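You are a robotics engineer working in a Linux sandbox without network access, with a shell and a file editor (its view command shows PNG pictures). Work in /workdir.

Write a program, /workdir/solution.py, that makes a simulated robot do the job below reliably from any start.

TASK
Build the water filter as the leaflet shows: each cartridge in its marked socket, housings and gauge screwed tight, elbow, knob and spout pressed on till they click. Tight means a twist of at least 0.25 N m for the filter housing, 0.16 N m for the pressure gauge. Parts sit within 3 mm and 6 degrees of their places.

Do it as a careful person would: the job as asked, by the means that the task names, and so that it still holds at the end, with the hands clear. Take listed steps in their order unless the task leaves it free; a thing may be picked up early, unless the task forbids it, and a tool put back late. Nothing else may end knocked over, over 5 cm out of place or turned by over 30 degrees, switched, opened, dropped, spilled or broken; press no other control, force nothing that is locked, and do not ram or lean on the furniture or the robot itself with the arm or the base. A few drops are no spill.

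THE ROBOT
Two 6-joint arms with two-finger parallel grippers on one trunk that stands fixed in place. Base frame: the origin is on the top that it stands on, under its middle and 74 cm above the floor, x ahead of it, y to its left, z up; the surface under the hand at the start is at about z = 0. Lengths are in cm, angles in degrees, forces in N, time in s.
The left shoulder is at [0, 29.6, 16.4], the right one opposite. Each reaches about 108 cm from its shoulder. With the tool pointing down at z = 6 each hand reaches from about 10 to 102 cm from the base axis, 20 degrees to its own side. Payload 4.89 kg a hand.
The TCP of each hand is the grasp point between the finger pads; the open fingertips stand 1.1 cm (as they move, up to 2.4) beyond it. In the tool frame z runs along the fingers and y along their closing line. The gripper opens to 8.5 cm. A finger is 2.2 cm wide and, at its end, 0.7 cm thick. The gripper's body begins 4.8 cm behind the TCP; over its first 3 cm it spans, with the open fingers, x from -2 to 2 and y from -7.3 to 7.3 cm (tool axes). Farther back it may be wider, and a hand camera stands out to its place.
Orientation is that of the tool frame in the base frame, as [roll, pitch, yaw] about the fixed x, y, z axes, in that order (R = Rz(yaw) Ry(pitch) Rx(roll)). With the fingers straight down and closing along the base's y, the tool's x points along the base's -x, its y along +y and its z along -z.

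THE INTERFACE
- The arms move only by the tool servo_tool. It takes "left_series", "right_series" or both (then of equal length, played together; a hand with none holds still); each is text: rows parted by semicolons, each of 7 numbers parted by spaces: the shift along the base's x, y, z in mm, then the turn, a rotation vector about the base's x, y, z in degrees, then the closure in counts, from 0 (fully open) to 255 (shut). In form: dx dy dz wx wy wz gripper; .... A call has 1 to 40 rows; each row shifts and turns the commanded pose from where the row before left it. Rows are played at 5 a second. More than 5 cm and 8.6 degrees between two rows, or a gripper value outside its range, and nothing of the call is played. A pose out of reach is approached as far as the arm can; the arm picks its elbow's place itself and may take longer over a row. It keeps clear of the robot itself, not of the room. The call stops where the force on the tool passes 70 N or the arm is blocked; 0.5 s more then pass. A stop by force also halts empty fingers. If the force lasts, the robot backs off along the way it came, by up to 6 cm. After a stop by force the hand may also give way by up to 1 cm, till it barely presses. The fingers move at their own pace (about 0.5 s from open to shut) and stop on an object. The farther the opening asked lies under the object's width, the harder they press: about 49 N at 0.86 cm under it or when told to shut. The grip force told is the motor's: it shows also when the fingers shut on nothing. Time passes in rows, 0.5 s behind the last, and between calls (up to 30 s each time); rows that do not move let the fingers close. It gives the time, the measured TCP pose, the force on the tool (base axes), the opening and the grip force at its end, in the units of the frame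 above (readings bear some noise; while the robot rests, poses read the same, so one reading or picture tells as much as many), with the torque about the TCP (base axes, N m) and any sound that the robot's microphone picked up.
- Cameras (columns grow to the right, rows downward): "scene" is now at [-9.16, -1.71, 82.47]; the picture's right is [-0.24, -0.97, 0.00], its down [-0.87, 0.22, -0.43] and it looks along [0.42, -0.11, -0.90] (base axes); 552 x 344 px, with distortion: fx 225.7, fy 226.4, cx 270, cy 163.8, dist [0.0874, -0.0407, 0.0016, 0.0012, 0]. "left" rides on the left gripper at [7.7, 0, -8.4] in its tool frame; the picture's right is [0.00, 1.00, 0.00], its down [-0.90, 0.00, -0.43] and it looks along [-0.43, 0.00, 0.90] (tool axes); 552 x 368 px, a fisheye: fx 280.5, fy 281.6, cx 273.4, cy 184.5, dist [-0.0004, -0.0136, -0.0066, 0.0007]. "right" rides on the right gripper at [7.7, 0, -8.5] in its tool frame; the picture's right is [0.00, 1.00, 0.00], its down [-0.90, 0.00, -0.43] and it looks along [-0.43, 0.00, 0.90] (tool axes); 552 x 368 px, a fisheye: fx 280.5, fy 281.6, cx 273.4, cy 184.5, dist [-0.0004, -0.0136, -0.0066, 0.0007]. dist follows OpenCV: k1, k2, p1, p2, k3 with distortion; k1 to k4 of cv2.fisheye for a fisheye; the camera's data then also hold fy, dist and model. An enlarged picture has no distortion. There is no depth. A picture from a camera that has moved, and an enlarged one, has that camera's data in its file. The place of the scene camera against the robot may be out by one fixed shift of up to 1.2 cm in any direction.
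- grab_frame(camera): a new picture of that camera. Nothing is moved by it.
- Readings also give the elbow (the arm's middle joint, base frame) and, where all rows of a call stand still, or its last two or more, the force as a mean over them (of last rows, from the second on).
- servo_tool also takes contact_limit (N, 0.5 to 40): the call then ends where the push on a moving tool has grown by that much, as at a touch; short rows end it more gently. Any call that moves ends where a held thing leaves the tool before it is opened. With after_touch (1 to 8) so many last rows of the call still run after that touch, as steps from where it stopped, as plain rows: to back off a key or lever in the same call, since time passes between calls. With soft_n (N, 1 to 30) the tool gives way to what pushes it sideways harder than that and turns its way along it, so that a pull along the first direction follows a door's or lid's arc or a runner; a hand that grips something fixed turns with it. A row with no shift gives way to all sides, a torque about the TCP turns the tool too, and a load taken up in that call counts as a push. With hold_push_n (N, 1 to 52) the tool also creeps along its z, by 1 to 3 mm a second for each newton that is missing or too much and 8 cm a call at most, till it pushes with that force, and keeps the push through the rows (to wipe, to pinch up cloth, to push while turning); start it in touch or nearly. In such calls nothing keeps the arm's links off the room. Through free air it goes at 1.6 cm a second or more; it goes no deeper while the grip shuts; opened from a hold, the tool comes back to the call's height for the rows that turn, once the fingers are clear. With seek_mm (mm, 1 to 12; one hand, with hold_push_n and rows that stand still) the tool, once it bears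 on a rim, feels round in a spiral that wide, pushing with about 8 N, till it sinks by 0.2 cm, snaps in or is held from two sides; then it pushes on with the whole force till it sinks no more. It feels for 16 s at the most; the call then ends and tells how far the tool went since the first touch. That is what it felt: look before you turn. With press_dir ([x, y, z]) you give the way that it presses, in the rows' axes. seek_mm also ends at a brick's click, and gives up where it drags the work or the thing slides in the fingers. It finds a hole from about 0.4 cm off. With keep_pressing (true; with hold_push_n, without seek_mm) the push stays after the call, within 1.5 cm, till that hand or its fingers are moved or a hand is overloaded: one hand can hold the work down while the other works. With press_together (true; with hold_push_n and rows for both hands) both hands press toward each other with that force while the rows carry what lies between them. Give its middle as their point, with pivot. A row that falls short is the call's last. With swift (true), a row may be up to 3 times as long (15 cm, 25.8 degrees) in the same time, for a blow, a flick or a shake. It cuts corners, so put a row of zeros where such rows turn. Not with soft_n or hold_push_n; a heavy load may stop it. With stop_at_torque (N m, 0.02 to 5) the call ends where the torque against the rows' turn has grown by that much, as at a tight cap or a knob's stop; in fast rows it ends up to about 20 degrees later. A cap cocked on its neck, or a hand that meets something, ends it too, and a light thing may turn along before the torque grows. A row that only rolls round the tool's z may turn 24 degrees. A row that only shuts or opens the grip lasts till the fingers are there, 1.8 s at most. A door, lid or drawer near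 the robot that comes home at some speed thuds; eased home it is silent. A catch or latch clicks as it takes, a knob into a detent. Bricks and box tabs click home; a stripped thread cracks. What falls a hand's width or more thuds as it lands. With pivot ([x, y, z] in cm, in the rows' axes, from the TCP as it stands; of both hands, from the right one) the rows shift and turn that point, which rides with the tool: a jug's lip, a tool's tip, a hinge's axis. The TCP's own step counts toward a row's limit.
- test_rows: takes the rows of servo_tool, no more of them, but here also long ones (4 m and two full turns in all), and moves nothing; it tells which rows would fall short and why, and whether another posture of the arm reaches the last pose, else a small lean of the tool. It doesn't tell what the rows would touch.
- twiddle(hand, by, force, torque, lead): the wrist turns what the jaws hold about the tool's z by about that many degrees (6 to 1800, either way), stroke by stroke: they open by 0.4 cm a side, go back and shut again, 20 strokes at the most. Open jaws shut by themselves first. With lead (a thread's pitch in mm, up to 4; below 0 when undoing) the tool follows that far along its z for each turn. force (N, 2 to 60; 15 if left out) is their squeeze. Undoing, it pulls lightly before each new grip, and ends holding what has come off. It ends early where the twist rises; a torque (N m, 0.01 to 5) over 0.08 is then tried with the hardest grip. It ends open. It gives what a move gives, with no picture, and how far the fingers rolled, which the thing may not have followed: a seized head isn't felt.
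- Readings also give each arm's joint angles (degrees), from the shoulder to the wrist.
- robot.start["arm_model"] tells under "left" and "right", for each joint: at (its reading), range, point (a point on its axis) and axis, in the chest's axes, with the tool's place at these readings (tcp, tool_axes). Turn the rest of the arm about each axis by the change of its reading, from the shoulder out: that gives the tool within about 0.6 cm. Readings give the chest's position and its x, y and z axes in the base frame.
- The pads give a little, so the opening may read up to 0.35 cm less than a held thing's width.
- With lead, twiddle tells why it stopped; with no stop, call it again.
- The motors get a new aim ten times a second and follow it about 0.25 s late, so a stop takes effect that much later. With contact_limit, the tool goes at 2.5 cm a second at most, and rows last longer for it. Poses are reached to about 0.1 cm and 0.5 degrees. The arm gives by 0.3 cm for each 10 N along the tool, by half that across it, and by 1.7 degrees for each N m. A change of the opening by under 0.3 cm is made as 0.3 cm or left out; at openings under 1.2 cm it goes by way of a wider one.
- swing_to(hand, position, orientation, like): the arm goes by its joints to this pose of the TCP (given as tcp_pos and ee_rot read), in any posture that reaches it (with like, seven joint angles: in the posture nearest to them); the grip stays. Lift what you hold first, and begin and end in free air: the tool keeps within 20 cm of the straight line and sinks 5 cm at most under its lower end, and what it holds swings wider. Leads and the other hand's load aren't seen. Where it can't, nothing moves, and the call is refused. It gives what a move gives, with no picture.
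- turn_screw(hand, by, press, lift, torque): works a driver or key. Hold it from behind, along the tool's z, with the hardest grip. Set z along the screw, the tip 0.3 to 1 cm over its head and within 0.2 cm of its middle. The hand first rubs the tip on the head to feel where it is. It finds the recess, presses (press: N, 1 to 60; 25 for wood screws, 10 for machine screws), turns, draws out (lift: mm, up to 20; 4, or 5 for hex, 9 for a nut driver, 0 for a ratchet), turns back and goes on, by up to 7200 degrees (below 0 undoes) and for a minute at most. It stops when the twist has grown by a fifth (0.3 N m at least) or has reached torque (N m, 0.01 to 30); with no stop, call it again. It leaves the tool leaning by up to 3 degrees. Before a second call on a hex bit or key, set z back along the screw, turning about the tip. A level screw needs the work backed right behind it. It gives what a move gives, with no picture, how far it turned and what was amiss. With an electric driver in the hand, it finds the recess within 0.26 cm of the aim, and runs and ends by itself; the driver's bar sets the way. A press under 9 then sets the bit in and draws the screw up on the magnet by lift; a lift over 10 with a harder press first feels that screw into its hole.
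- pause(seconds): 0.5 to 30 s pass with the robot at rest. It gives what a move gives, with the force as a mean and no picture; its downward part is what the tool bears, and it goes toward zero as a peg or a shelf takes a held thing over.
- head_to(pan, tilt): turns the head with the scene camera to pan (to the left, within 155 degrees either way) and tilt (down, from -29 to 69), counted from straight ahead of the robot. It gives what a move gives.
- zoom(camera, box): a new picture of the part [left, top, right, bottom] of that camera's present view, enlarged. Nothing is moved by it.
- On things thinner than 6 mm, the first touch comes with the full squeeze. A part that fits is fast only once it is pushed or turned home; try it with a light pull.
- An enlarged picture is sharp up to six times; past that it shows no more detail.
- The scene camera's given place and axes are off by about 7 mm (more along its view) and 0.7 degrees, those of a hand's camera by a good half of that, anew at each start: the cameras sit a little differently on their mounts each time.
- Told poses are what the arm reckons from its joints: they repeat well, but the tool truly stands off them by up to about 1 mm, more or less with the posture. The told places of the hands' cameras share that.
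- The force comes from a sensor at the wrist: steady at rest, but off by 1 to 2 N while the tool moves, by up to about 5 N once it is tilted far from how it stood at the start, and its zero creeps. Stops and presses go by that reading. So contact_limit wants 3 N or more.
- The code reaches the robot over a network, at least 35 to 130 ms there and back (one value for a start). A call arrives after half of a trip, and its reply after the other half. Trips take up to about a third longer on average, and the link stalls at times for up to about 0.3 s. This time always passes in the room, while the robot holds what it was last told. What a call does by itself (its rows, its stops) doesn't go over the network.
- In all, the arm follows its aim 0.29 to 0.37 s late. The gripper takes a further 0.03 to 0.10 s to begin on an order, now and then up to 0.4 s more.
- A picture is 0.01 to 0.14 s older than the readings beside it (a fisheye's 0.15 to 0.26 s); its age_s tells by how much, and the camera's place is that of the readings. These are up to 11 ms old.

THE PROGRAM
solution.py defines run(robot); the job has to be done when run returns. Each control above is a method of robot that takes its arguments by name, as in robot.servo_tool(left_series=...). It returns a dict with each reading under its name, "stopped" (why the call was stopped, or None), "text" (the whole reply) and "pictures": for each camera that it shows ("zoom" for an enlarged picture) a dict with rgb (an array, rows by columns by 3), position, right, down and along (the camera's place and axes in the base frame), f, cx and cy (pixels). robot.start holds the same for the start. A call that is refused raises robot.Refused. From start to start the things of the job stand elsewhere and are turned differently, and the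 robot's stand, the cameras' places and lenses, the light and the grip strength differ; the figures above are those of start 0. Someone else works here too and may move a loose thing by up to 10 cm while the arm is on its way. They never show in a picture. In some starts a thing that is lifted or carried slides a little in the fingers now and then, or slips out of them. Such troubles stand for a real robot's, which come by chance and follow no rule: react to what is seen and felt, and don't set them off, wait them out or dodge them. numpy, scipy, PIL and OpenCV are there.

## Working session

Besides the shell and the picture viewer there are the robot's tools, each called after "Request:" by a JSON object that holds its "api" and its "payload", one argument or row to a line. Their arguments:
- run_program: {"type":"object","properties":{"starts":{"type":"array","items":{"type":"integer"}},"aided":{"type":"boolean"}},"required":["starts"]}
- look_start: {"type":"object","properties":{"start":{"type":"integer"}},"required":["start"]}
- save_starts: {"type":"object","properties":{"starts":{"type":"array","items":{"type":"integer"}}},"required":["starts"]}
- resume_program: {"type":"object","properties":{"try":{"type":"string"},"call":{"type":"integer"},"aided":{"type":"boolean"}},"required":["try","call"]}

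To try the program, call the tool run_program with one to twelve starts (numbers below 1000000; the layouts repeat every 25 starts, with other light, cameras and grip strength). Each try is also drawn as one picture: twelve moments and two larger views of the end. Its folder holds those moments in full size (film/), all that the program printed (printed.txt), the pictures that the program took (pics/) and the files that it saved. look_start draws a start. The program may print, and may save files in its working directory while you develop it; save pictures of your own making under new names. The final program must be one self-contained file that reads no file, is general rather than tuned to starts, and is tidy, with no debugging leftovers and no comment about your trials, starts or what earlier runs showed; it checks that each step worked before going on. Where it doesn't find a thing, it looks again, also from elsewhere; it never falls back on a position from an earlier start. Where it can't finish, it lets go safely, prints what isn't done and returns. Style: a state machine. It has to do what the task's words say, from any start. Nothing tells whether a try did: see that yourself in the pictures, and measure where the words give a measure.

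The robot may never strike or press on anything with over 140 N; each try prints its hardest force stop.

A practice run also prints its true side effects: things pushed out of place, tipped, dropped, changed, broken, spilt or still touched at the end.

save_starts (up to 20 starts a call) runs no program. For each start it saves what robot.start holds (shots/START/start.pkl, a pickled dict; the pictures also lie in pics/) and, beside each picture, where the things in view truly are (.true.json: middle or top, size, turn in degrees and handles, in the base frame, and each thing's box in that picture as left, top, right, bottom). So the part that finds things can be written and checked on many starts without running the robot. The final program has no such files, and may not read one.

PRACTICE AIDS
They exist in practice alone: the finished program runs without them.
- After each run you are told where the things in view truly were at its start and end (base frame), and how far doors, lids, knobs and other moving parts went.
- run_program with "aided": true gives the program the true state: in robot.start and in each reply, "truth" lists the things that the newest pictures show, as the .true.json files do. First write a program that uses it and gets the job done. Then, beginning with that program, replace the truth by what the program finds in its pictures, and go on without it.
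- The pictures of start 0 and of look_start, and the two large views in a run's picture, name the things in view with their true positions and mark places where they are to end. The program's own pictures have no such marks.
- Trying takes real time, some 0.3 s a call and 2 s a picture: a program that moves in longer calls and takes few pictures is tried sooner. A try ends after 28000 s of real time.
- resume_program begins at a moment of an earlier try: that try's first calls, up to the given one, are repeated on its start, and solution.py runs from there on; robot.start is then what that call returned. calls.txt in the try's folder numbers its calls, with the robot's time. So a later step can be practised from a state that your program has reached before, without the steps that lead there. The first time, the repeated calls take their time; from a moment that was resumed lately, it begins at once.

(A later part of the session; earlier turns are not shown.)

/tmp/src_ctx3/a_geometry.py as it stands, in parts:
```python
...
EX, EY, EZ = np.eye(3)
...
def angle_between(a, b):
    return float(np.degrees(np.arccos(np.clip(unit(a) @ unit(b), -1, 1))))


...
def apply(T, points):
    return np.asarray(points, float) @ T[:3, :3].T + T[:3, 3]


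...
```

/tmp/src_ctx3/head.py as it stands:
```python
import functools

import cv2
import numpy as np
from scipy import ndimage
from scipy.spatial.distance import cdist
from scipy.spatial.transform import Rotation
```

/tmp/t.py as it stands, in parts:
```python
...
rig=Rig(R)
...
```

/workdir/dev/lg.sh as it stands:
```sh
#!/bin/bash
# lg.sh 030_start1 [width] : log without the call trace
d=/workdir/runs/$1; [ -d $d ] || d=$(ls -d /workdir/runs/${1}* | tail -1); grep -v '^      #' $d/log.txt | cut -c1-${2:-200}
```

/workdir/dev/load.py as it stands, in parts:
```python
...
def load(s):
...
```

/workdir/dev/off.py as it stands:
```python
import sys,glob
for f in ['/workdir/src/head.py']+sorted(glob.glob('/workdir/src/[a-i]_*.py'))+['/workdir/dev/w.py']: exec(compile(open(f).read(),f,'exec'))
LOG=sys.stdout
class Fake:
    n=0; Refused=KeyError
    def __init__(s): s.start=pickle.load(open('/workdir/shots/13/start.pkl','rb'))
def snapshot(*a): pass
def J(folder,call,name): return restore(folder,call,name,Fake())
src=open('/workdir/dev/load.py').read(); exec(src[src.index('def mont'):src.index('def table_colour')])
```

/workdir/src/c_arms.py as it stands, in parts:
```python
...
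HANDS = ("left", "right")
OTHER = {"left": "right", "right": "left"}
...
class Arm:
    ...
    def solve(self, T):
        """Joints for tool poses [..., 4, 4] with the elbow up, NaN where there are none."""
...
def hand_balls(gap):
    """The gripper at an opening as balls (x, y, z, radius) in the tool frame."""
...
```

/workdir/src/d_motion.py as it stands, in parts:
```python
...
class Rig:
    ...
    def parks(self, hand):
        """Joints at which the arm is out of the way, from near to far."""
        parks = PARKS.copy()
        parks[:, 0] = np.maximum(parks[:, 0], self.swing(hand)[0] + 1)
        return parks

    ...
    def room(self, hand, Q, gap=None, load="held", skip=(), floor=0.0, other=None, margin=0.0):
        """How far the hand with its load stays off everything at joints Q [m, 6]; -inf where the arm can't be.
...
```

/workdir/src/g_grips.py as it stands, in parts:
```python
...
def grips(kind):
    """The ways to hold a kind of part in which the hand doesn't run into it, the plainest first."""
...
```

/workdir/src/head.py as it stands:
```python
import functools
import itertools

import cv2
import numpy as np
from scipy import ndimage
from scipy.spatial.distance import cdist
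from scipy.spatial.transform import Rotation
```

View /tmp/m.png

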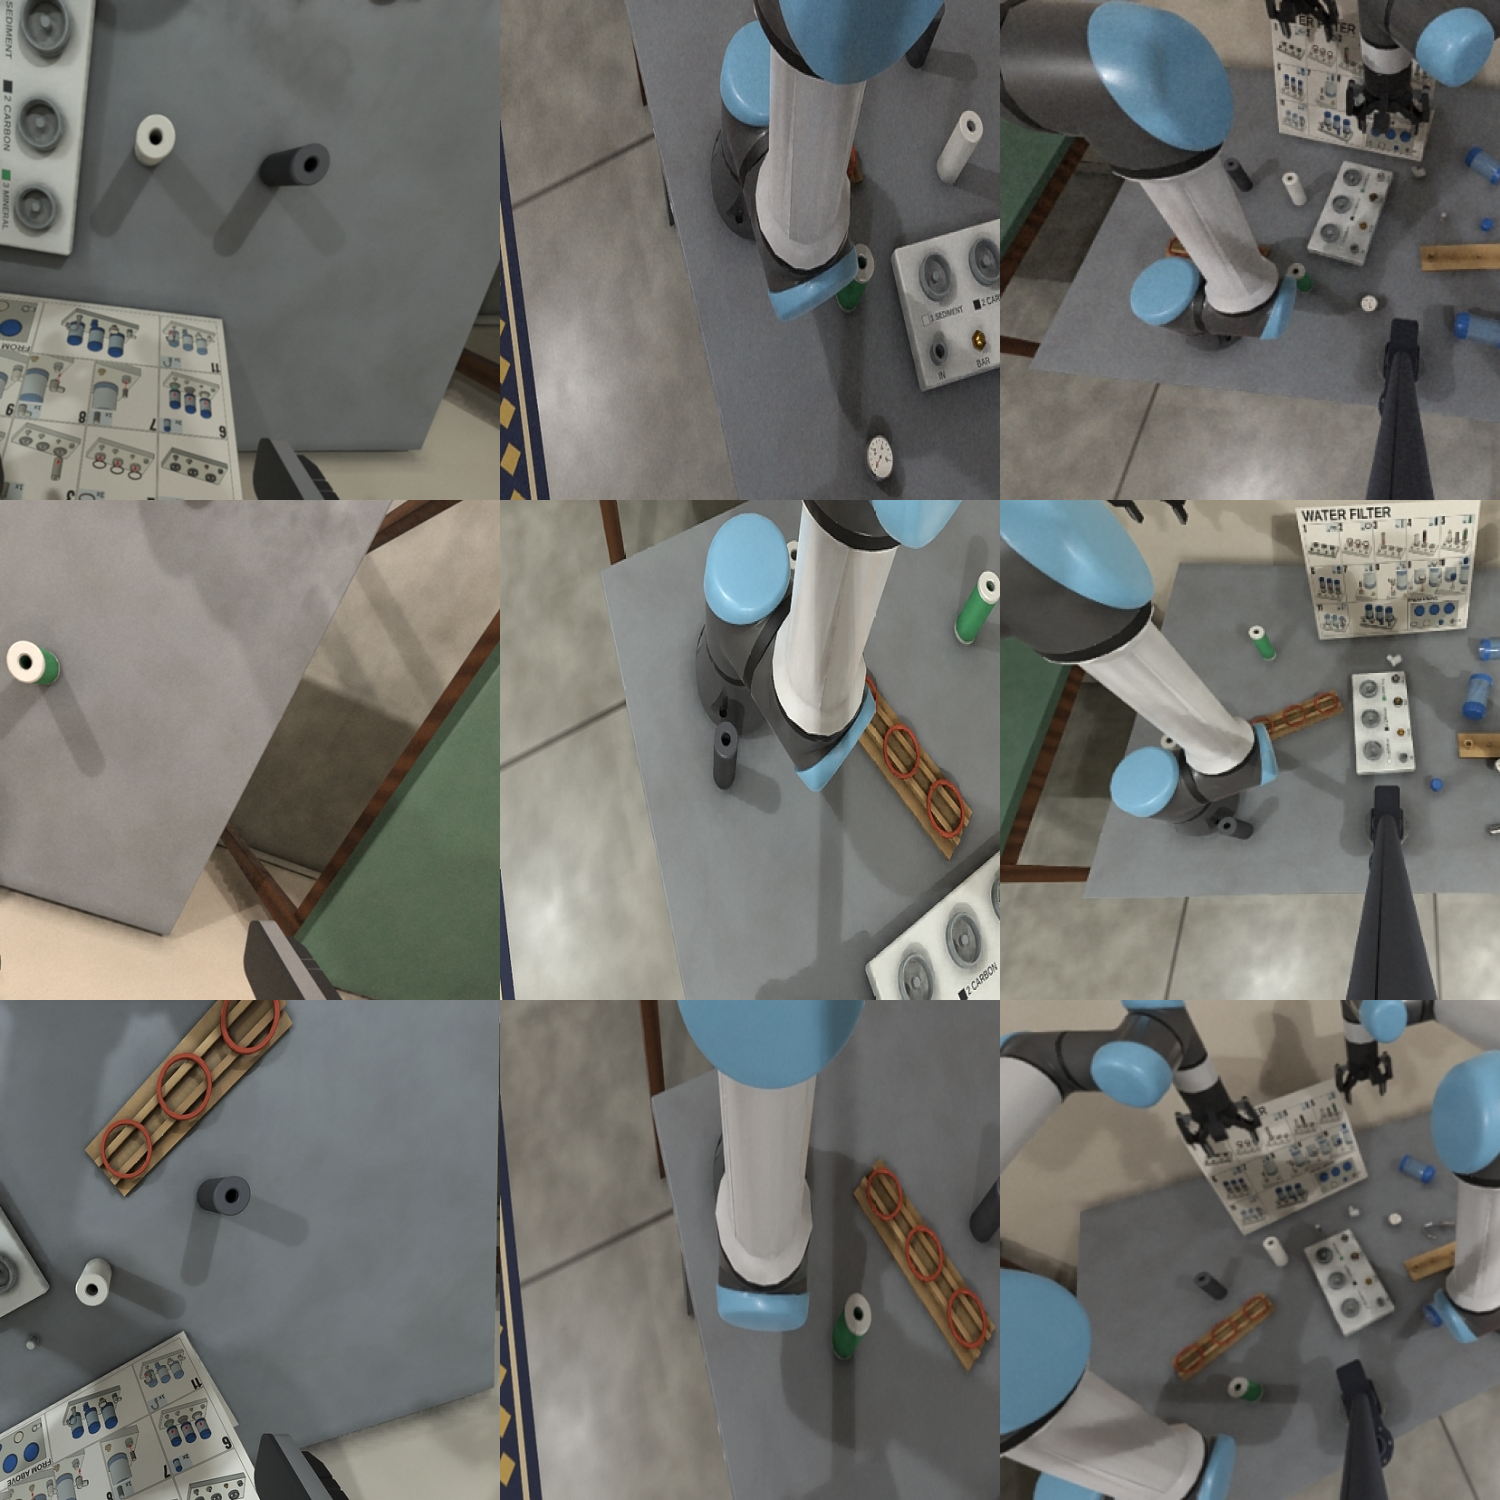

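```bash
cd /workdir; export OMP_NUM_THREADS=1 OPENBLAS_NUM_THREADS=1; dev/lg.sh 030_start0 170 | grep -A6 'LOCATE.*elbow' | head -9; dev/lg.sh 030_start12 170 | grep -A4 'LOCATE.*elbow' | head -4; echo; dev/lg.sh 030_start20 200 | sed -n '/LOCATE.*sediment/,$p' | grep -v find | head -40; echo; dev/lg.sh 030_start2 200 | sed -n '/NEXT_STEP/,/LOCATE.*carbon/p' | grep -v 'find\|anchor' | cut -c1-170 | head -120
```

```text
LOCATE #708 t1368 cpu167 elbow
    follow #710 elbow 0.70 views 1 at [ 24.9  -30.13   0.89] moved [-0.01  0.11 -0.2 ] [3.9 1.1 0.8] err [-0.   -0.03 -0.01]
PICK #710 t1374 cpu168 elbow
    pick #710 None
  !! Setback('neither hand can take the elbow') [('pick', 1860)]
RECOVER #710 t1374 cpu168 elbow
    forget #710 elbow [ 24.9  -30.13   0.89] err [-0.   -0.03 -0.01]
--
LOCATE #714 t1381 cpu171 elbow
LOCATE #740 t1448 cpu183 elbow
    follow #742 elbow 0.71 views 1 at [ 28.55 -51.8    0.87] moved [ 0.01  0.02 -0.  ] [-0.   0.   0.1] err [-0.05 -0.   -0.03]
PICK #742 t1455 cpu183 elbow
    pick #742 None

LOCATE #198 t464 cpu113 sediment
    follow #200 sediment 0.73 views 1 at [42.96  8.2   5.  ] moved [0.14 0.16 0.01] [-0.1 -0.1 -0. ] err [-0.04  0.2   0.  ]
PICK #200 t468 cpu114 sediment
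    pick #200 right top lean 0 on True
    follow #204 sediment 0.66 views 1 at [42.86  8.08  5.  ] moved [-0.1  -0.15 -0.  ] [-0.3 -0.   0. ] err [-0.14  0.08 -0.  ]
    follow #204 sediment 0.77 views 2 at [42.9   8.11  5.05] moved [0.02 0.05 0.05] [ 0.3  0.1 -0. ] err [-0.1   0.11  0.05]
CARRY #210 t486 cpu116 sediment
AIM #211 t489 cpu117 sediment
    anchor #212 0.65 moved [-0.02 -0.    0.  ] [-0.   0.   0.1] nudges ['[-0.   -0.   -0.02]'] err [-0.1  -0.04 -0.08]
    weigh_up #213 0.73 views 1 in-hand change [0.18 0.02 0.02] [0.  0.2 0. ] foot [20.73 -5.02 12.49] err [-0.07 -0.1   0.09]
    anchor #216 0.69 moved [ 0.02 -0.01  0.  ] [ 0.  0. -0.] nudges ['[-0.    0.   -0.01]'] err [-0.08 -0.05 -0.08]
    weigh_up #217 0.72 views 1 in-hand change [ 0.1  -0.08 -0.05] [ 0.   0.2 -0. ] foot [20.82 -5.03  5.54] err [-0.07 -0.1   0.14]
INSERT #219 t498 cpu118 sediment
    push #221 9 N foot 4.05 (entered 4.15 home 3.00) click False
    push #222 22 N foot 3.47 (entered 4.15 home 3.00) click False
    push #223 35 N foot 3.00 (entered 4.15 home 3.00) click False
PRESS #228 t512 cpu118 sediment
    push #233 50 N foot 2.95 (entered 4.15 home 3.00) click False
INSPECT #237 t525 cpu118 sediment
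    anchor #239 0.76 moved [0.03 0.02 0.  ] [-0.  0.  0.] nudges ['[ 0.   -0.   -0.02]'] err [-0.05 -0.03 -0.08]
    seating #240 sediment 0.46 views 1 off [-0.09 -0.09  0.33] [-0.4  0.3 -0. ] err [-0.07 -0.1  -0.03]
  !! Setback("the sediment doesn't sit right") [('inspect', 2156)]
RECOVER #240 t526 cpu119 sediment
    anchor #242 0.60 moved [-0.04 -0.06  0.  ] [-0.   0.  -0.1] nudges ['[ 0.   -0.   -0.04]'] err [-0.09 -0.09 -0.08]
INSPECT #242 t529 cpu120 sediment
    anchor #244 0.73 moved [0.02 0.1  0.  ] [0. 0. 0.] nudges ['[-0.01 -0.   -0.05]'] err [-0.07  0.01 -0.08]
    seating #245 sediment 0.52 views 1 off [0.76 0.02 0.53] [-0.2 -3.8  0. ] err [-0.09 -0.05 -0.03]
    forget #245 sediment [20.81 -4.85  7.97] err [-0.09 -0.05 -0.03]
  !! Setback("the sediment isn't in its seat") [('inspect', 2151)]
RECOVER #245 t531 cpu121 sediment
NEXT_STEP #245 t531 cpu121 sediment
SEARCH #245 t531 cpu121 sediment
    follow #249 sediment 0.40 views 1 at [ 37.35 -10.68   5.08] moved [0. 0. 0.] [0. 0. 0.] err [16.45 -5.88 -2.92]
    follow #251 sediment 0.42 views 1 at [39.41 -6.17  5.34] moved [0. 0. 0.] [0. 0. 0.] err [18.51 -1.37 -2.66]
    follow #253 sediment 0.33 views 1 at [ 37.31 -10.31   6.43] moved [0. 0. 0.] [0. 0. 0.] err [16.41 -5.51 -1.57]
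    follow #261 sediment 0.33 views 1 at [36.83 -9.29  4.86] moved [0. 0. 0.] [0. 0. 0.] err [15.93 -4.49 -3.14]
    follow #263 sediment 0.33 views 1 at [ 35.65 -11.12   6.23] moved [0. 0. 0.] [0. 0. 0.] err [14.75 -6.32 -1.77]
    follow #310 sediment 0.32 views 1 at [41.6  -7.7   4.17] moved [0. 0. 0.] [0. 0. 0.] err [20.7  -2.9  -3.83]
    follow #312 sediment 0.18 views 1 at [ 6.31 68.36  2.14] moved [0. 0. 0.] [0. 0. 0.] err [-14.59  73.16  -5.86]
    follow #357 sediment 0.29 views 1 at [ 28.68 -58.67   1.02] moved [0. 0. 0.] [0. 0. 0.] err [  7.78 -53.87  -6.98]

NEXT_STEP #198 t427 cpu105 gasket
LOCATE #198 t427 cpu105 gasket
    follow #201 gasket 0.63 views 1 at [30.89 15.78  1.75] moved [ 0.02  0.09 -0.18] [ 0.4  0.9 -0. ] err [-0.11 -0.02 -0.05]
PICK #201 t469 cpu106 gasket
    pick #201 right top lean 0 on True
    follow #206 gasket 0.66 views 1 at [31.16 15.69  1.75] moved [ 0.26 -0.09 -0.  ] [ 0.2 -0.   0. ] err [ 0.16 -0.11 -0.05]
    follow #206 gasket 0.55 views 2 at [31.14 15.67  1.75] moved [-0.02 -0.02 -0.  ] [ 0.1  0.  -0. ] err [ 0.14 -0.13 -0.05]
CARRY #212 t499 cpu107 gasket
AIM #214 t507 cpu108 gasket
    weigh_up #218 0.67 views 2 in-hand change [ 0.22 -0.18 -0.08] [ 1.2 -1.7 -0. ] foot [17.28  3.26 12.47] err [-0.13 -0.14  0.02]
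    weigh_up #225 0.69 views 2 in-hand change [0.04 0.01 0.03] [-0.4  4.   0.1] foot [17.43  3.35  5.37] err [-0.15 -0.15  0.02]
    weigh_up #230 0.70 views 2 in-hand change [-0.05 -0.04  0.06] [ 1.8 -3.2 -0.1] foot [17.46  3.27  5.39] err [-0.16 -0.22 -0.06]
    weigh_up #235 0.70 views 2 in-hand change [ 0.02  0.01 -0.03] [-0.3  1.   0. ] foot [17.4   3.32  5.42] err [-0.1  -0.18 -0.03]
INSERT #236 t521 cpu112 gasket
STRIP_DOWN #239 t526 cpu112 gasket
INSPECT #251 t548 cpu113 gasket
    seating #257 gasket 0.67 views 2 off [ 0.02 -0.03  0.04] [-0.2  0.1  0. ] err [-0.03 -0.17 -0.09]
NEXT_STEP #257 t554 cpu114 gasket
LOCATE #257 t554 cpu114 gasket
    follow #259 gasket 0.61 views 1 at [27.14 23.76  1.75] moved [-0.09  0.29 -0.11] [-0.1  0.4 -0. ] err [-0.06  0.16 -0.05]
PICK #259 t557 cpu114 gasket
    pick #259 right top lean 0 on True
    follow #264 gasket 0.64 views 1 at [27.4  23.7   1.75] moved [ 0.26 -0.06  0.  ] [ 0.3  0.1 -0. ] err [ 0.2   0.1  -0.05]
    follow #264 gasket 0.54 views 2 at [27.27 23.73  1.74] moved [-0.13  0.03 -0.01] [ 0.1 -0.1  0. ] err [ 0.07  0.13 -0.06]
CARRY #270 t585 cpu116 gasket
AIM #272 t598 cpu117 gasket
    weigh_up #276 0.71 views 2 in-hand change [ 0.15 -0.14 -0.14] [ 0.9 -1.4 -0. ] foot [25.63  3.83 12.62] err [-0.17 -0.17  0.07]
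    weigh_up #285 0.68 views 2 in-hand change [ 0.01 -0.    0.03] [ 1.8 -0.2  0. ] foot [25.77  4.01  5.47] err [-0.13 -0.08  0.02]
INSERT #286 t610 cpu119 gasket
STRIP_DOWN #289 t614 cpu119 gasket
INSPECT #303 t638 cpu119 gasket
    seating #309 gasket 0.67 views 2 off [ 0.04  0.05 -0.01] [ 0.1 -0.3 -0. ] err [-0.03 -0.21 -0.1 ]
NEXT_STEP #309 t644 cpu120 gasket
LOCATE #309 t644 cpu120 gasket
    follow #311 gasket 0.54 views 1 at [23.6  31.36  1.75] moved [-0.02  0.17 -0.21] [-3.1 -1.1  0.1] err [-0.1  -0.04 -0.05]
PICK #311 t648 cpu121 gasket
    pick #311 right top lean 0 on True
    follow #316 gasket 0.68 views 1 at [23.88 31.45  1.75] moved [0.28 0.09 0.  ] [ 0.2  0.1 -0. ] err [ 0.18  0.05 -0.05]
    follow #316 gasket 0.59 views 2 at [23.68 31.45  1.72] moved [-0.19  0.   -0.04] [-0.1 -0.3 -0. ] err [-0.02  0.05 -0.08]
CARRY #322 t677 cpu122 gasket
AIM #324 t690 cpu123 gasket
    weigh_up #328 0.70 views 2 in-hand change [ 0.08 -0.22 -0.11] [ 1.  -1.5 -0. ] foot [33.95  4.46 12.55] err [-0.16 -0.13  0.  ]
    weigh_up #334 0.66 views 2 in-hand change [ 0.02  0.01 -0.02] [ 1.  -0.3  0. ] foot [34.05  4.69  5.51] err [-0.15 -0.1   0.06]
INSERT #335 t699 cpu125 gasket
STRIP_DOWN #338 t705 cpu125 gasket
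  !! Setback("the gasket doesn't go down its collar") [('strip_down', 2070)]
RECOVER #343 t713 cpu125 gasket
INSPECT #348 t720 cpu126 gasket
    seating #354 gasket 0.65 views 2 off [0.68 0.15 0.84] [-0.2 -5.2 -0. ] err [-0.61 -0.25 -0.7 ]
    forget #354 gasket [33.69  4.55  3.2 ] err [-0.61 -0.25 -0.7 ]
  !! Setback("the gasket isn't in its seat") [('inspect', 2151)]
RECOVER #354 t725 cpu127 gasket
NEXT_STEP #354 t725 cpu127 gasket
SEARCH #354 t725 cpu127 gasket
    follow #358 gasket 0.60 views 1 at [34.16  4.86  4.4 ] moved [-0.32 -0.01 -0.11] [-2.1 -0.3 -0.1] err [-0.14  0.06  0.5 ]
    follow #360 spout 0.33 views 1 at [35.21 -3.37  3.85] moved [0. 0. 0.] [0. 0. 0.] err [33.11 24.53  3.15]
    follow #362 spout 0.34 views 1 at [27.75 -3.76  4.35] moved [0. 0. 0.] [0. 0. 0.] err [25.65 24.14  3.65]
    follow #364 spout 0.34 views 1 at [38.66  0.15  4.1 ] moved [0. 0. 0.] [0. 0. 0.] err [36.56 28.05  3.4 ]
    follow #366 spout 0.20 views 1 at [26.44 -4.12  4.16] moved [0. 0. 0.] [0. 0. 0.] err [24.34 23.78  3.46]
    follow #374 spout 0.35 views 1 at [34.55 -3.26  2.8 ] moved [0. 0. 0.] [0. 0. 0.] err [32.45 24.64  2.1 ]
  !! Setback('the left hand was stopped on its way: stopped in row 4 (left hand): the arm was blocked (upper arm on something outside); the commanded pose is now the meas
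RECOVER #382 t777 cpu138 gasket
NEXT_STEP #382 t777 cpu138 gasket
SEARCH #382 t777 cpu138 gasket
    follow #386 spout 0.27 views 1 at [34.82 -2.96  4.43] moved [0. 0. 0.] [0. 0. 0.] err [32.72 24.94  3.73]
    follow #388 spout 0.30 views 1 at [34.36 -2.98  4.45] moved [0. 0. 0.] [0. 0. 0.] err [32.26 24.92  3.75]
    follow #390 spout 0.27 views 1 at [27.31 -3.77  4.03] moved [0. 0. 0.] [0. 0. 0.] err [25.21 24.13  3.33]
    follow #392 spout 0.31 views 1 at [26.39 -4.    3.31] moved [0. 0. 0.] [0. 0. 0.] err [24.29 23.9   2.61]
    follow #400 spout 0.41 views 1 at [27.2  -4.    3.04] moved [0. 0. 0.] [0. 0. 0.] err [25.1  23.9   2.34]
    follow #402 spout 0.34 views 1 at [33.86 -2.92  3.68] moved [0. 0. 0.] [0. 0. 0.] err [31.76 24.98  2.98]
    follow #447 spout 0.38 views 1 at [ -1.29 -28.39   0.24] moved [0. 0. 0.] [0. 0. 0.] err [-3.39 -0.49 -0.46]
    follow #449 spout 0.68 views 1 at [  1.96 -27.73   0.78] moved [0.37 0.32 0.55] [ 2.   0.6 -5.6] err [-0.14  0.17  0.08]
NEXT_STEP #449 t942 cpu174 gasket
LOCATE #449 t942 cpu174 gasket
    follow #451 gasket 0.56 views 1 at [34.12  5.02  4.27] moved [-0.06  0.13 -0.13] [-7.8  5.2  0.2] err [-0.18  0.22  0.37]
PICK #451 t947 cpu175 gasket
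    pick #451 None
  !! Setback('neither hand can take the gasket') [('pick', 1860)]
RECOVER #451 t947 cpu175 gasket
INSPECT #453 t950 cpu176 gasket
    seating #459 gasket 0.66 views 2 off [0.58 0.12 0.87] [-0.5 -3.2 -0. ] err [-0.53 -0.2  -0.7 ]
STRIP_DOWN #459 t958 cpu177 gasket
  !! Setback("the gasket doesn't go down its collar") [('strip_down', 2070)]
RECOVER #463 t968 cpu177 gasket
INSPECT #468 t974 cpu178 gasket
    seating #473 gasket 0.62 views 2 off [0.65 0.17 0.83] [-1.2 -1.5 -0. ] err [-0.58 -0.24 -0.7 ]
    forget #473 gasket [33.72  4.56  3.2 ] err [-0.58 -0.24 -0.7 ]
  !! Setback("the gasket isn't in its seat") [('inspect', 2151)]
RECOVER #473 t975 cpu179 gasket
NEXT_STEP #473 t975 cpu179 gasket
SEARCH #473 t975 cpu179 gasket
    follow #477 gasket 0.60 views 1 at [34.22  4.87  4.35] moved [-0.29  0.   -0.07] [-8.   0.   0.3] err [-0.08  0.07  0.45]
NEXT_STEP #477 t982 cpu181 gasket
LOCATE #477 t982 cpu181 gasket
    follow #479 gasket 0.62 views 1 at [34.18  4.79  4.29] moved [-0.03 -0.09 -0.06] [-1.1 -0.2  0. ] err [-0.12 -0.01  0.39]
PICK #479 t983 cpu181 gasket
    pick #479 None
  !! Setback('neither hand can take the gasket') [('pick', 1860)]
RECOVER #479 t983 cpu181 gasket
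INSPECT #481 t986 cpu182 gasket
    seating #487 gasket 0.72 views 2 off [0.12 0.08 0.77] [ 0.7 -1.1 -0. ] err [-0.15 -0.14 -0.69]
STRIP_DOWN #487 t989 cpu183 gasket
INSPECT #500 t1014 cpu183 gasket
    seating #506 gasket 0.68 views 2 off [ 0.12  0.08 -0.02] [ 0.7 -1.5 -0. ] err [-0.17 -0.19 -0.09]
NEXT_STEP #506 t1023 cpu185 sediment
LOCATE #506 t1023 cpu185 sediment
    follow #508 sediment 0.32 views 1 at [46.33 32.45  5.26] moved [0. 0. 0.] [0. 0. 0.] 
  !! Setback("the sediment isn't where it was") [('locate', 1853)]
RECOVER #508 t1027 cpu185 sediment
    forget #508 sediment [46.33 32.45  5.26] 
NEXT_STEP #508 t1027 cpu185 sediment
SEARCH #508 t1027 cpu185 sediment
    follow #512 sediment 0.30 views 1 at [63.26 19.89  1.8 ] moved [0. 0. 0.] [0. 0. 0.] 
    follow #514 sediment 0.28 views 1 at [62.7  20.5   2.04] moved [0. 0. 0.] [0. 0. 0.] 
    follow #516 sediment 0.26 views 1 at [61.97 20.36  2.01] moved [0. 0. 0.] [0. 0. 0.] 
    follow #518 sediment 0.31 views 1 at [60.24 20.54  2.14] moved [0. 0. 0.] [0. 0. 0.] 
    follow #527 sediment 0.27 views 1 at [53.12 30.9   2.1 ] moved [0. 0. 0.] [0. 0. 0.] 
    follow #529 sediment 0.22 views 1 at [51.78 38.41  0.48] moved [0. 0. 0.] [0. 0. 0.] 
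    follow #531 sediment 0.28 views 1 at [52.48 31.26  2.09] moved [0. 0. 0.] [0. 0. 0.] 
    follow #533 sediment 0.00 views 1 at [30.89 54.38  0.91] moved [0. 0. 0.] [0. 0. 0.] 
```

```bash
cd /workdir; export OMP_NUM_THREADS=1 OPENBLAS_NUM_THREADS=1; grep -h 'calibrate #' runs/030*/log.txt; dev/lg.sh 030_start2 170 | sed -n '/LOCATE.*elbow/,$p' | grep -v 'find\|NEXT\|RECOV' | head -30; grep -h 'push #\|tighten' runs/030_start{0,2,12}/log.txt | awk '{printf "%s ", ($1=="push"? $3":"$6"/"$8 : $1":"$3)} END{print ""}'; grep -h seating runs/030_start{0,12}/log.txt | cut -c1-120
cat > /tmp/a.py <<'E'
exec(open('/workdir/dev/off.py').read())
j=J('030_start0',710,'pick'); th=j.part; rig=j.rig; print(th.T)
for g in grips('elbow'):
    T=th.T@g.T; sl=angle_between(T[:3,2],-EZ)
    if sl<50:
        o=[]
        for h in HANDS:
            q=rig.arms[h].solve(T); o+=[rig.room(h,q,g.opening,None,[th],other=rig.parks(OTHER[h])[-1]).round(2)]
        b=hand_balls(round(g.opening,1)); print(g.way,round((25*g.cost)**.5),round(sl),o,'low %.2f'%(apply(T,b[:,:3])[:,2]-b[:,3]).min())
E
python3 /tmp/a.py
```

```text
    calibrate #71 left 0.79 error [0.76 0.08 0.32] [-0.1  0.5 -0.1] base [ 41.25 -20.5    2.64]
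    calibrate #84 right 0.79 error [0.2 0.1 0.1] [ 0.6 -0.3 -0.6] base [ 41.3  -20.35   2.62]
    calibrate #70 left 0.77 error [ 0.63 -0.09  0.03] [ 0.  -0.   0.1] base [35.55 16.26  2.61]
    calibrate #82 right 0.83 error [0.4  0.47 0.03] [ 0.7 -0.1  0.1] base [35.56 16.15  2.61]
    calibrate #70 left 0.80 error [ 0.12  0.08 -1.05] [-0.  -0.1 -0.6] base [35.41 -3.42  2.62]
    calibrate #81 right 0.81 error [ 0.45  0.37 -0.53] [-0.  -0.2 -0.1] base [35.34 -3.4   2.61]
    calibrate #187 left 0.74 error [ 0.32  0.21 -0.55] [ 0.1 -0.   0.2] base [25.95  1.2   2.62]
    calibrate #198 right 0.78 error [ 0.04 -0.37  0.22] [-0.5 -0.2  0.1] base [26.12  1.32  2.6 ]
    calibrate #71 left 0.82 error [0.11 0.01 0.4 ] [-0.4  0.1  0.1] base [29.51 -6.81  2.61]
    calibrate #82 right 0.82 error [-0.31  0.32  0.22] [-0.6  0.   0. ] base [29.37 -6.89  2.62]
    calibrate #69 left 0.75 error [ 0.14  0.24 -0.5 ] [-0.1 -0.1 -0.4] base [34.    7.79  2.62]
    calibrate #81 right 0.83 error [-0.39 -0.2  -0.14] [-0.2 -0.3  0. ] base [34.05  7.84  2.62]
LOCATE #1098 t2093 cpu274 elbow
    follow #1101 elbow 0.75 views 1 at [45.17 -1.71  0.88] moved [ 0.2   0.18 -0.02] [-2.3 -6.6  0.8] err [ 0.07  0.09 -0.02]
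PICK #1101 t2107 cpu275 elbow
    pick #1101 right side lean 0 on False
    follow #1105 elbow 0.75 views 1 at [45.07 -1.78  0.89] moved [-0.1  -0.07  0.01] [0.  0.1 0. ] err [-0.03  0.02 -0.01]
    follow #1105 elbow 0.77 views 2 at [45.13 -1.74  0.87] moved [ 0.05  0.04 -0.02] [-0.1 -0.  -0.4] err [ 0.03  0.06 -0.03]
SET_ASIDE #1111 t2127 cpu277 elbow
LOCATE #1116 t2145 cpu278 elbow
    follow #1119 elbow 0.65 views 1 at [43.64 15.89  0.87] moved [-0.36 -0.1   0.01] [-0.1 -0.1 -0.3] err [-0.26 -0.21 -0.03]
PICK #1119 t2157 cpu278 elbow
    pick #1119 left side lean 0 on False
    follow #1123 elbow 0.75 views 1 at [43.79 16.05  0.88] moved [0.15 0.16 0.01] [ 0.   0.1 -0.1] err [-0.11 -0.05 -0.02]
    follow #1123 elbow 0.65 views 2 at [43.82 15.99  0.85] moved [-0.   -0.07 -0.02] [0.2 0.1 1.1] err [-0.08 -0.11 -0.05]
SET_ASIDE #1129 t2178 cpu280 elbow
LOCATE #1134 t2193 cpu280 elbow
    follow #1137 elbow 0.74 views 1 at [ 39.99 -12.02   0.88] moved [-0.   -0.03  0.01] [ 0.1 -0.1  0.4] err [-0.11 -0.12 -0.02]
PICK #1137 t2206 cpu281 elbow
    pick #1137 right side lean 0 on False
    follow #1141 elbow 0.74 views 1 at [ 40.1  -12.14   0.89] moved [ 0.11 -0.12  0.02] [-0.1 -0.  -0.1] err [ 0.   -0.24 -0.01]
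    follow #1141 elbow 0.75 views 2 at [ 40.02 -12.04   0.87] moved [-0.07  0.07 -0.02] [-0.1 -0.1 -0.7] err [-0.08 -0.14 -0.03]
SET_ASIDE #1147 t2226 cpu282 elbow
LOCATE #1152 t2241 cpu283 elbow
    follow #1155 elbow 0.62 views 1 at [43.59 16.03  0.87] moved [-0.41  0.04  0.  ] [-0.  -0.1  0.3] err [-0.21 -0.17 -0.03]
PICK #1155 t2254 cpu283 elbow
    pick #1155 left side lean 0 on False
    follow #1159 elbow 0.75 views 1 at [43.74 16.1   0.89] moved [0.16 0.08 0.02] [-0.  -0.  -0.2] err [-0.06 -0.1  -0.01]
    follow #1159 elbow 0.70 views 2 at [43.68 16.04  0.85] moved [ 0.01 -0.05 -0.05] [-0.3  0.  -2.5] err [-0.12 -0.16 -0.05]
SET_ASIDE #1165 t2274 cpu285 elbow
LOCATE #1170 t2289 cpu285 elbow
    follow #1173 elbow 0.74 views 1 at [ 40.06 -12.01   0.88] moved [ 0.04 -0.    0.02] [ 0.1 -0.1  0.8] err [-0.04 -0.01 -0.02]
9:3.95/4.15 22:3.43/4.15 35:2.96/4.15 50:2.99/4.15 9:3.20/4.15 22:3.10/4.15 35:3.03/4.15 50:3.01/4.15 9:3.10/4.15 22:3.11/4.15 35:3.10/4.15 50:3.11/4.15 9:4.34/4.42 tighten:True 9:4.26/4.42 tighten:True 9:4.29/4.42 tighten:True 9:3.09/4.20 22:3.07/4.20 35:2.87/4.20 50:2.88/4.20 9:3.98/4.15 22:3.34/4.15 35:3.06/4.15 50:3.07/4.15 9:3.03/4.15 22:3.03/4.15 35:2.87/4.15 50:2.88/4.15 9:3.86/4.15 22:3.33/4.15 35:2.99/4.15 50:2.99/4.15 9:4.31/4.42 tighten:True 9:4.26/4.42 tighten:True 9:4.23/4.42 tighten:True 9:3.10/4.20 22:3.06/4.20 35:2.90/4.20 50:2.92/4.20 9:3.07/4.15 22:3.06/4.15 35:3.06/4.15 50:3.04/4.15 9:3.89/4.15 22:3.20/4.15 35:3.03/4.15 50:3.03/4.15 9:3.93/4.15 22:3.07/4.15 35:3.06/4.15 50:3.07/4.15 9:4.33/4.42 tighten:True 9:4.26/4.42 tighten:True 9:4.27/4.42 tighten:True 9:3.03/4.20 22:3.00/4.20 35:2.84/4.20 50:2.85/4.20 
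    seating #134 gasket 0.63 views 2 off [0.04 0.05 0.01] [ 3.3 -1.4  0. ] err [-0.13 -0.06 -0.07]
    seating #187 gasket 0.69 views 2 off [-0.06  0.06  0.09] [-0.7 -0.3  0. ] err [ 0.11 -0.24 -0.08]
    seating #238 gasket 0.64 views 2 off [-0.05  0.02 -0.01] [-0.2  0.2 -0. ] err [ 0.07 -0.03 -0.09]
    seating #288 sediment 0.59 views 2 off [-0.03 -0.12  0.07] [ 0.4 -0.4  0. ] err [-0.05  0.09 -0.03]
    seating #336 carbon 0.72 views 2 off [0.02 0.07 0.08] [ 0.1 -0.   0. ] err [-0.09 -0.04 -0.03]
    seating #385 mineral 0.69 views 2 off [0.03 0.06 0.09] [ 0.2 -0.1  0. ] err [-0.11  0.   -0.03]
    seating #488 housing 0.57 views 2 off [-0.   -0.01  0.07] [-0.2 -0.2  0. ] err [-0.09 -0.1  -0.01]
    seating #567 housing 0.59 views 2 off [-0.01  0.01  0.04] [ 0.1  0.2 -0. ] err [ 0.02 -0.08 -0.  ]
    seating #657 housing 0.52 views 2 off [0.   0.03 0.05] [-0.1 -0.2  0. ] err [ 0.09 -0.07 -0.01]
    seating #708 strainer 0.61 views 2 off [ 0.11  0.01 -0.27] [-0.  -0.5  0. ] err [-0.06 -0.05 -0.01]
    seating #155 gasket 0.64 views 2 off [ 0.1  -0.04 -0.14] [-3.9  2.1 -0. ] err [-0.01  0.01 -0.1 ]
    seating #201 gasket 0.59 views 2 off [0.01 0.05 0.01] [1.  0.3 0. ] err [-0.01 -0.02 -0.11]
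    seating #246 gasket 0.62 views 2 off [-0.05  0.07  0.1 ] [0.7 2.5 0. ] err [ 0.14 -0.1  -0.12]
    seating #296 sediment 0.52 views 2 off [-0.    0.08  0.08] [-0.  0.  0.] err [ 0.1  -0.09 -0.07]
    seating #345 carbon 0.62 views 2 off [ 0.05 -0.04  0.09] [-0.1  0.2  0. ] err [ 0.   -0.01 -0.08]
    seating #393 mineral 0.64 views 2 off [ 0.04 -0.14  0.1 ] [-0.7 -0.1 -0. ] err [ 0.02  0.03 -0.08]
    seating #495 housing 0.62 views 2 off [0.04 0.01 0.06] [ 0.  -0.1 -0. ] err [ 0.   -0.07 -0.05]
    seating #586 housing 0.57 views 2 off [-0.03  0.    0.02] [0.  0.2 0. ] err [ 0.08 -0.   -0.05]
    seating #688 housing 0.56 views 2 off [-0.06  0.    0.02] [0.  0.2 0. ] err [ 0.03  0.07 -0.04]
    seating #740 strainer 0.60 views 2 off [-0.02  0.01  0.09] [ 0.1 -0.8 -0. ] err [ 0.1  -0.02 -0.05]
[[  0.98  -0.11  -0.15  24.29]
 [  0.15  -0.02   0.99 -31.74]
 [ -0.11  -0.99  -0.     0.98]
 [  0.     0.     0.     1.  ]]
side 0 6 [array([-0.1]), array([-inf])] low 0.08
side 0 6 [array([-0.1]), array([-inf])] low 0.08
side 12 14 [array([-0.13]), array([-inf])] low -0.13
side 12 14 [array([-0.2]), array([-0.2])] low -0.13
side 12 14 [array([-0.13]), array([-inf])] low -0.13
side 12 14 [array([-0.2]), array([-0.2])] low -0.13
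side 22 23 [array([-0.28]), array([-inf])] low -0.28
side 22 23 [array([-0.28]), array([-0.28])] low -0.28
side 22 23 [array([-0.28]), array([-inf])] low -0.28
side 22 23 [array([-0.28]), array([-0.28])] low -0.28
side 32 33 [array([-inf]), array([-inf])] low -0.40
side 32 33 [array([-0.4]), array([-0.4])] low -0.40
side 32 33 [array([-inf]), array([-inf])] low -0.40
side 32 33 [array([-0.4]), array([-0.4])] low -0.40
side 45 45 [array([-inf]), array([-inf])] low -0.51
side 45 45 [array([-inf]), array([-inf])] low -0.51
foot 45 45 [array([-inf]), array([-inf])] low -0.37
foot 45 45 [array([-inf]), array([-inf])] low -0.37
```

```bash
cd /workdir; ls dev; grep -l 'planner\|Planner' dev/*.py; cat dev/plan*.py 2>/dev/null | head -60; python3 -c "
import json,glob
d=json.load(open(sorted(glob.glob('shots/2/pics/*scene*.true.json'))[0]))
for t in (d if isinstance(d,list) else d.get('things',d)): print({k:v for k,v in t.items() if k!='box'})
" | cut -c1-220
```

```text
build.sh
diag.py
e1.py
e2.py
e3.py
e4.py
e5.py
ed.py
grid.py
guided.py
last.sh
lg.sh
lib0.py
load.py
mbase.py
mbase2.py
meas.py
mk.sh
mon.sh
mont.py
mparts.py
mparts2.py
off.py
reach.py
rect.py
shapes0.py
sv.py
t1.py
w.py
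x0.py
x1.py
x2.py
x3.py
x5.py
dev/w.py
{'name': 'filter base', 'centre': [26.1, 1.3, 2.7], 'size': [27.0, 14.0, 5.3], 'yaw': 5.0, 'tilt': 0, 'foot_top_z': [0.0, 5.3]}
{'name': 'rubber gasket', 'centre': [23.8, 31.3, 1.8], 'size': [5.9, 5.9, 0.5], 'yaw': -65.0, 'tilt': 0, 'foot_top_z': [1.5, 2.0]}
{'name': 'sediment cartridge', 'centre': [17.6, 47.0, 5.0], 'size': [3.6, 3.6, 10.0], 'yaw': 127.0, 'tilt': 0, 'foot_top_z': [0.0, 10.0]}
{'name': 'rubber gasket', 'centre': [27.4, 23.6, 1.8], 'size': [5.9, 5.9, 0.5], 'yaw': -65.0, 'tilt': 0, 'foot_top_z': [1.5, 2.0]}
{'name': 'carbon cartridge', 'centre': [-0.5, 31.9, 5.0], 'size': [3.6, 3.6, 10.0], 'yaw': -18.0, 'tilt': 0, 'foot_top_z': [0.0, 10.0]}
{'name': 'rubber gasket', 'centre': [31.0, 15.8, 1.8], 'size': [5.9, 5.9, 0.5], 'yaw': -65.0, 'tilt': 0, 'foot_top_z': [1.5, 2.0]}
{'name': 'mineral cartridge', 'centre': [46.4, 32.6, 5.0], 'size': [3.6, 3.6, 10.0], 'yaw': -152.0, 'tilt': 0, 'foot_top_z': [0.0, 10.0]}
{'name': 'mesh strainer', 'centre': [27.3, -44.0, 1.3], 'size': [1.2, 1.2, 2.6], 'yaw': 137.0, 'tilt': 0, 'foot_top_z': [0.0, 2.6]}
{'name': 'filter housing', 'centre': [38.5, -49.8, 2.9], 'size': [5.9, 5.9, 10.7], 'yaw': 8.0, 'tilt': 90, 'foot_top_z': [-0.1, 5.9]}
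{'name': 'filter housing', 'centre': [32.3, -23.1, 2.9], 'size': [5.9, 5.9, 10.7], 'yaw': 164.0, 'tilt': 90, 'foot_top_z': [-0.1, 5.9]}
{'name': 'filter housing', 'centre': [47.0, -31.0, 2.9], 'size': [5.9, 5.9, 10.7], 'yaw': -88.0, 'tilt': 90, 'foot_top_z': [-0.1, 5.9]}
{'name': 'inlet elbow', 'centre': [45.1, -1.8, 0.9], 'size': [3.6, 2.0, 3.0], 'yaw': -140.0, 'tilt': 90, 'foot_top_z': [-0.3, 2.1]}
{'name': 'pressure gauge', 'centre': [14.1, -27.7, 1.5], 'size': [3.8, 3.8, 3.0], 'yaw': -118.0, 'tilt': 0, 'foot_top_z': [0.0, 3.0]}
{'name': 'tap knob', 'centre': [9.6, -11.7, 1.4], 'size': [2.8, 2.8, 2.8], 'yaw': -63.0, 'tilt': 0, 'foot_top_z': [0.0, 2.8]}
{'name': 'swan-neck spout', 'centre': [2.1, -27.9, 0.7], 'size': [5.9, 1.8, 9.9], 'yaw': 12.0, 'tilt': 94, 'foot_top_z': [-0.6, 2.0]}
```

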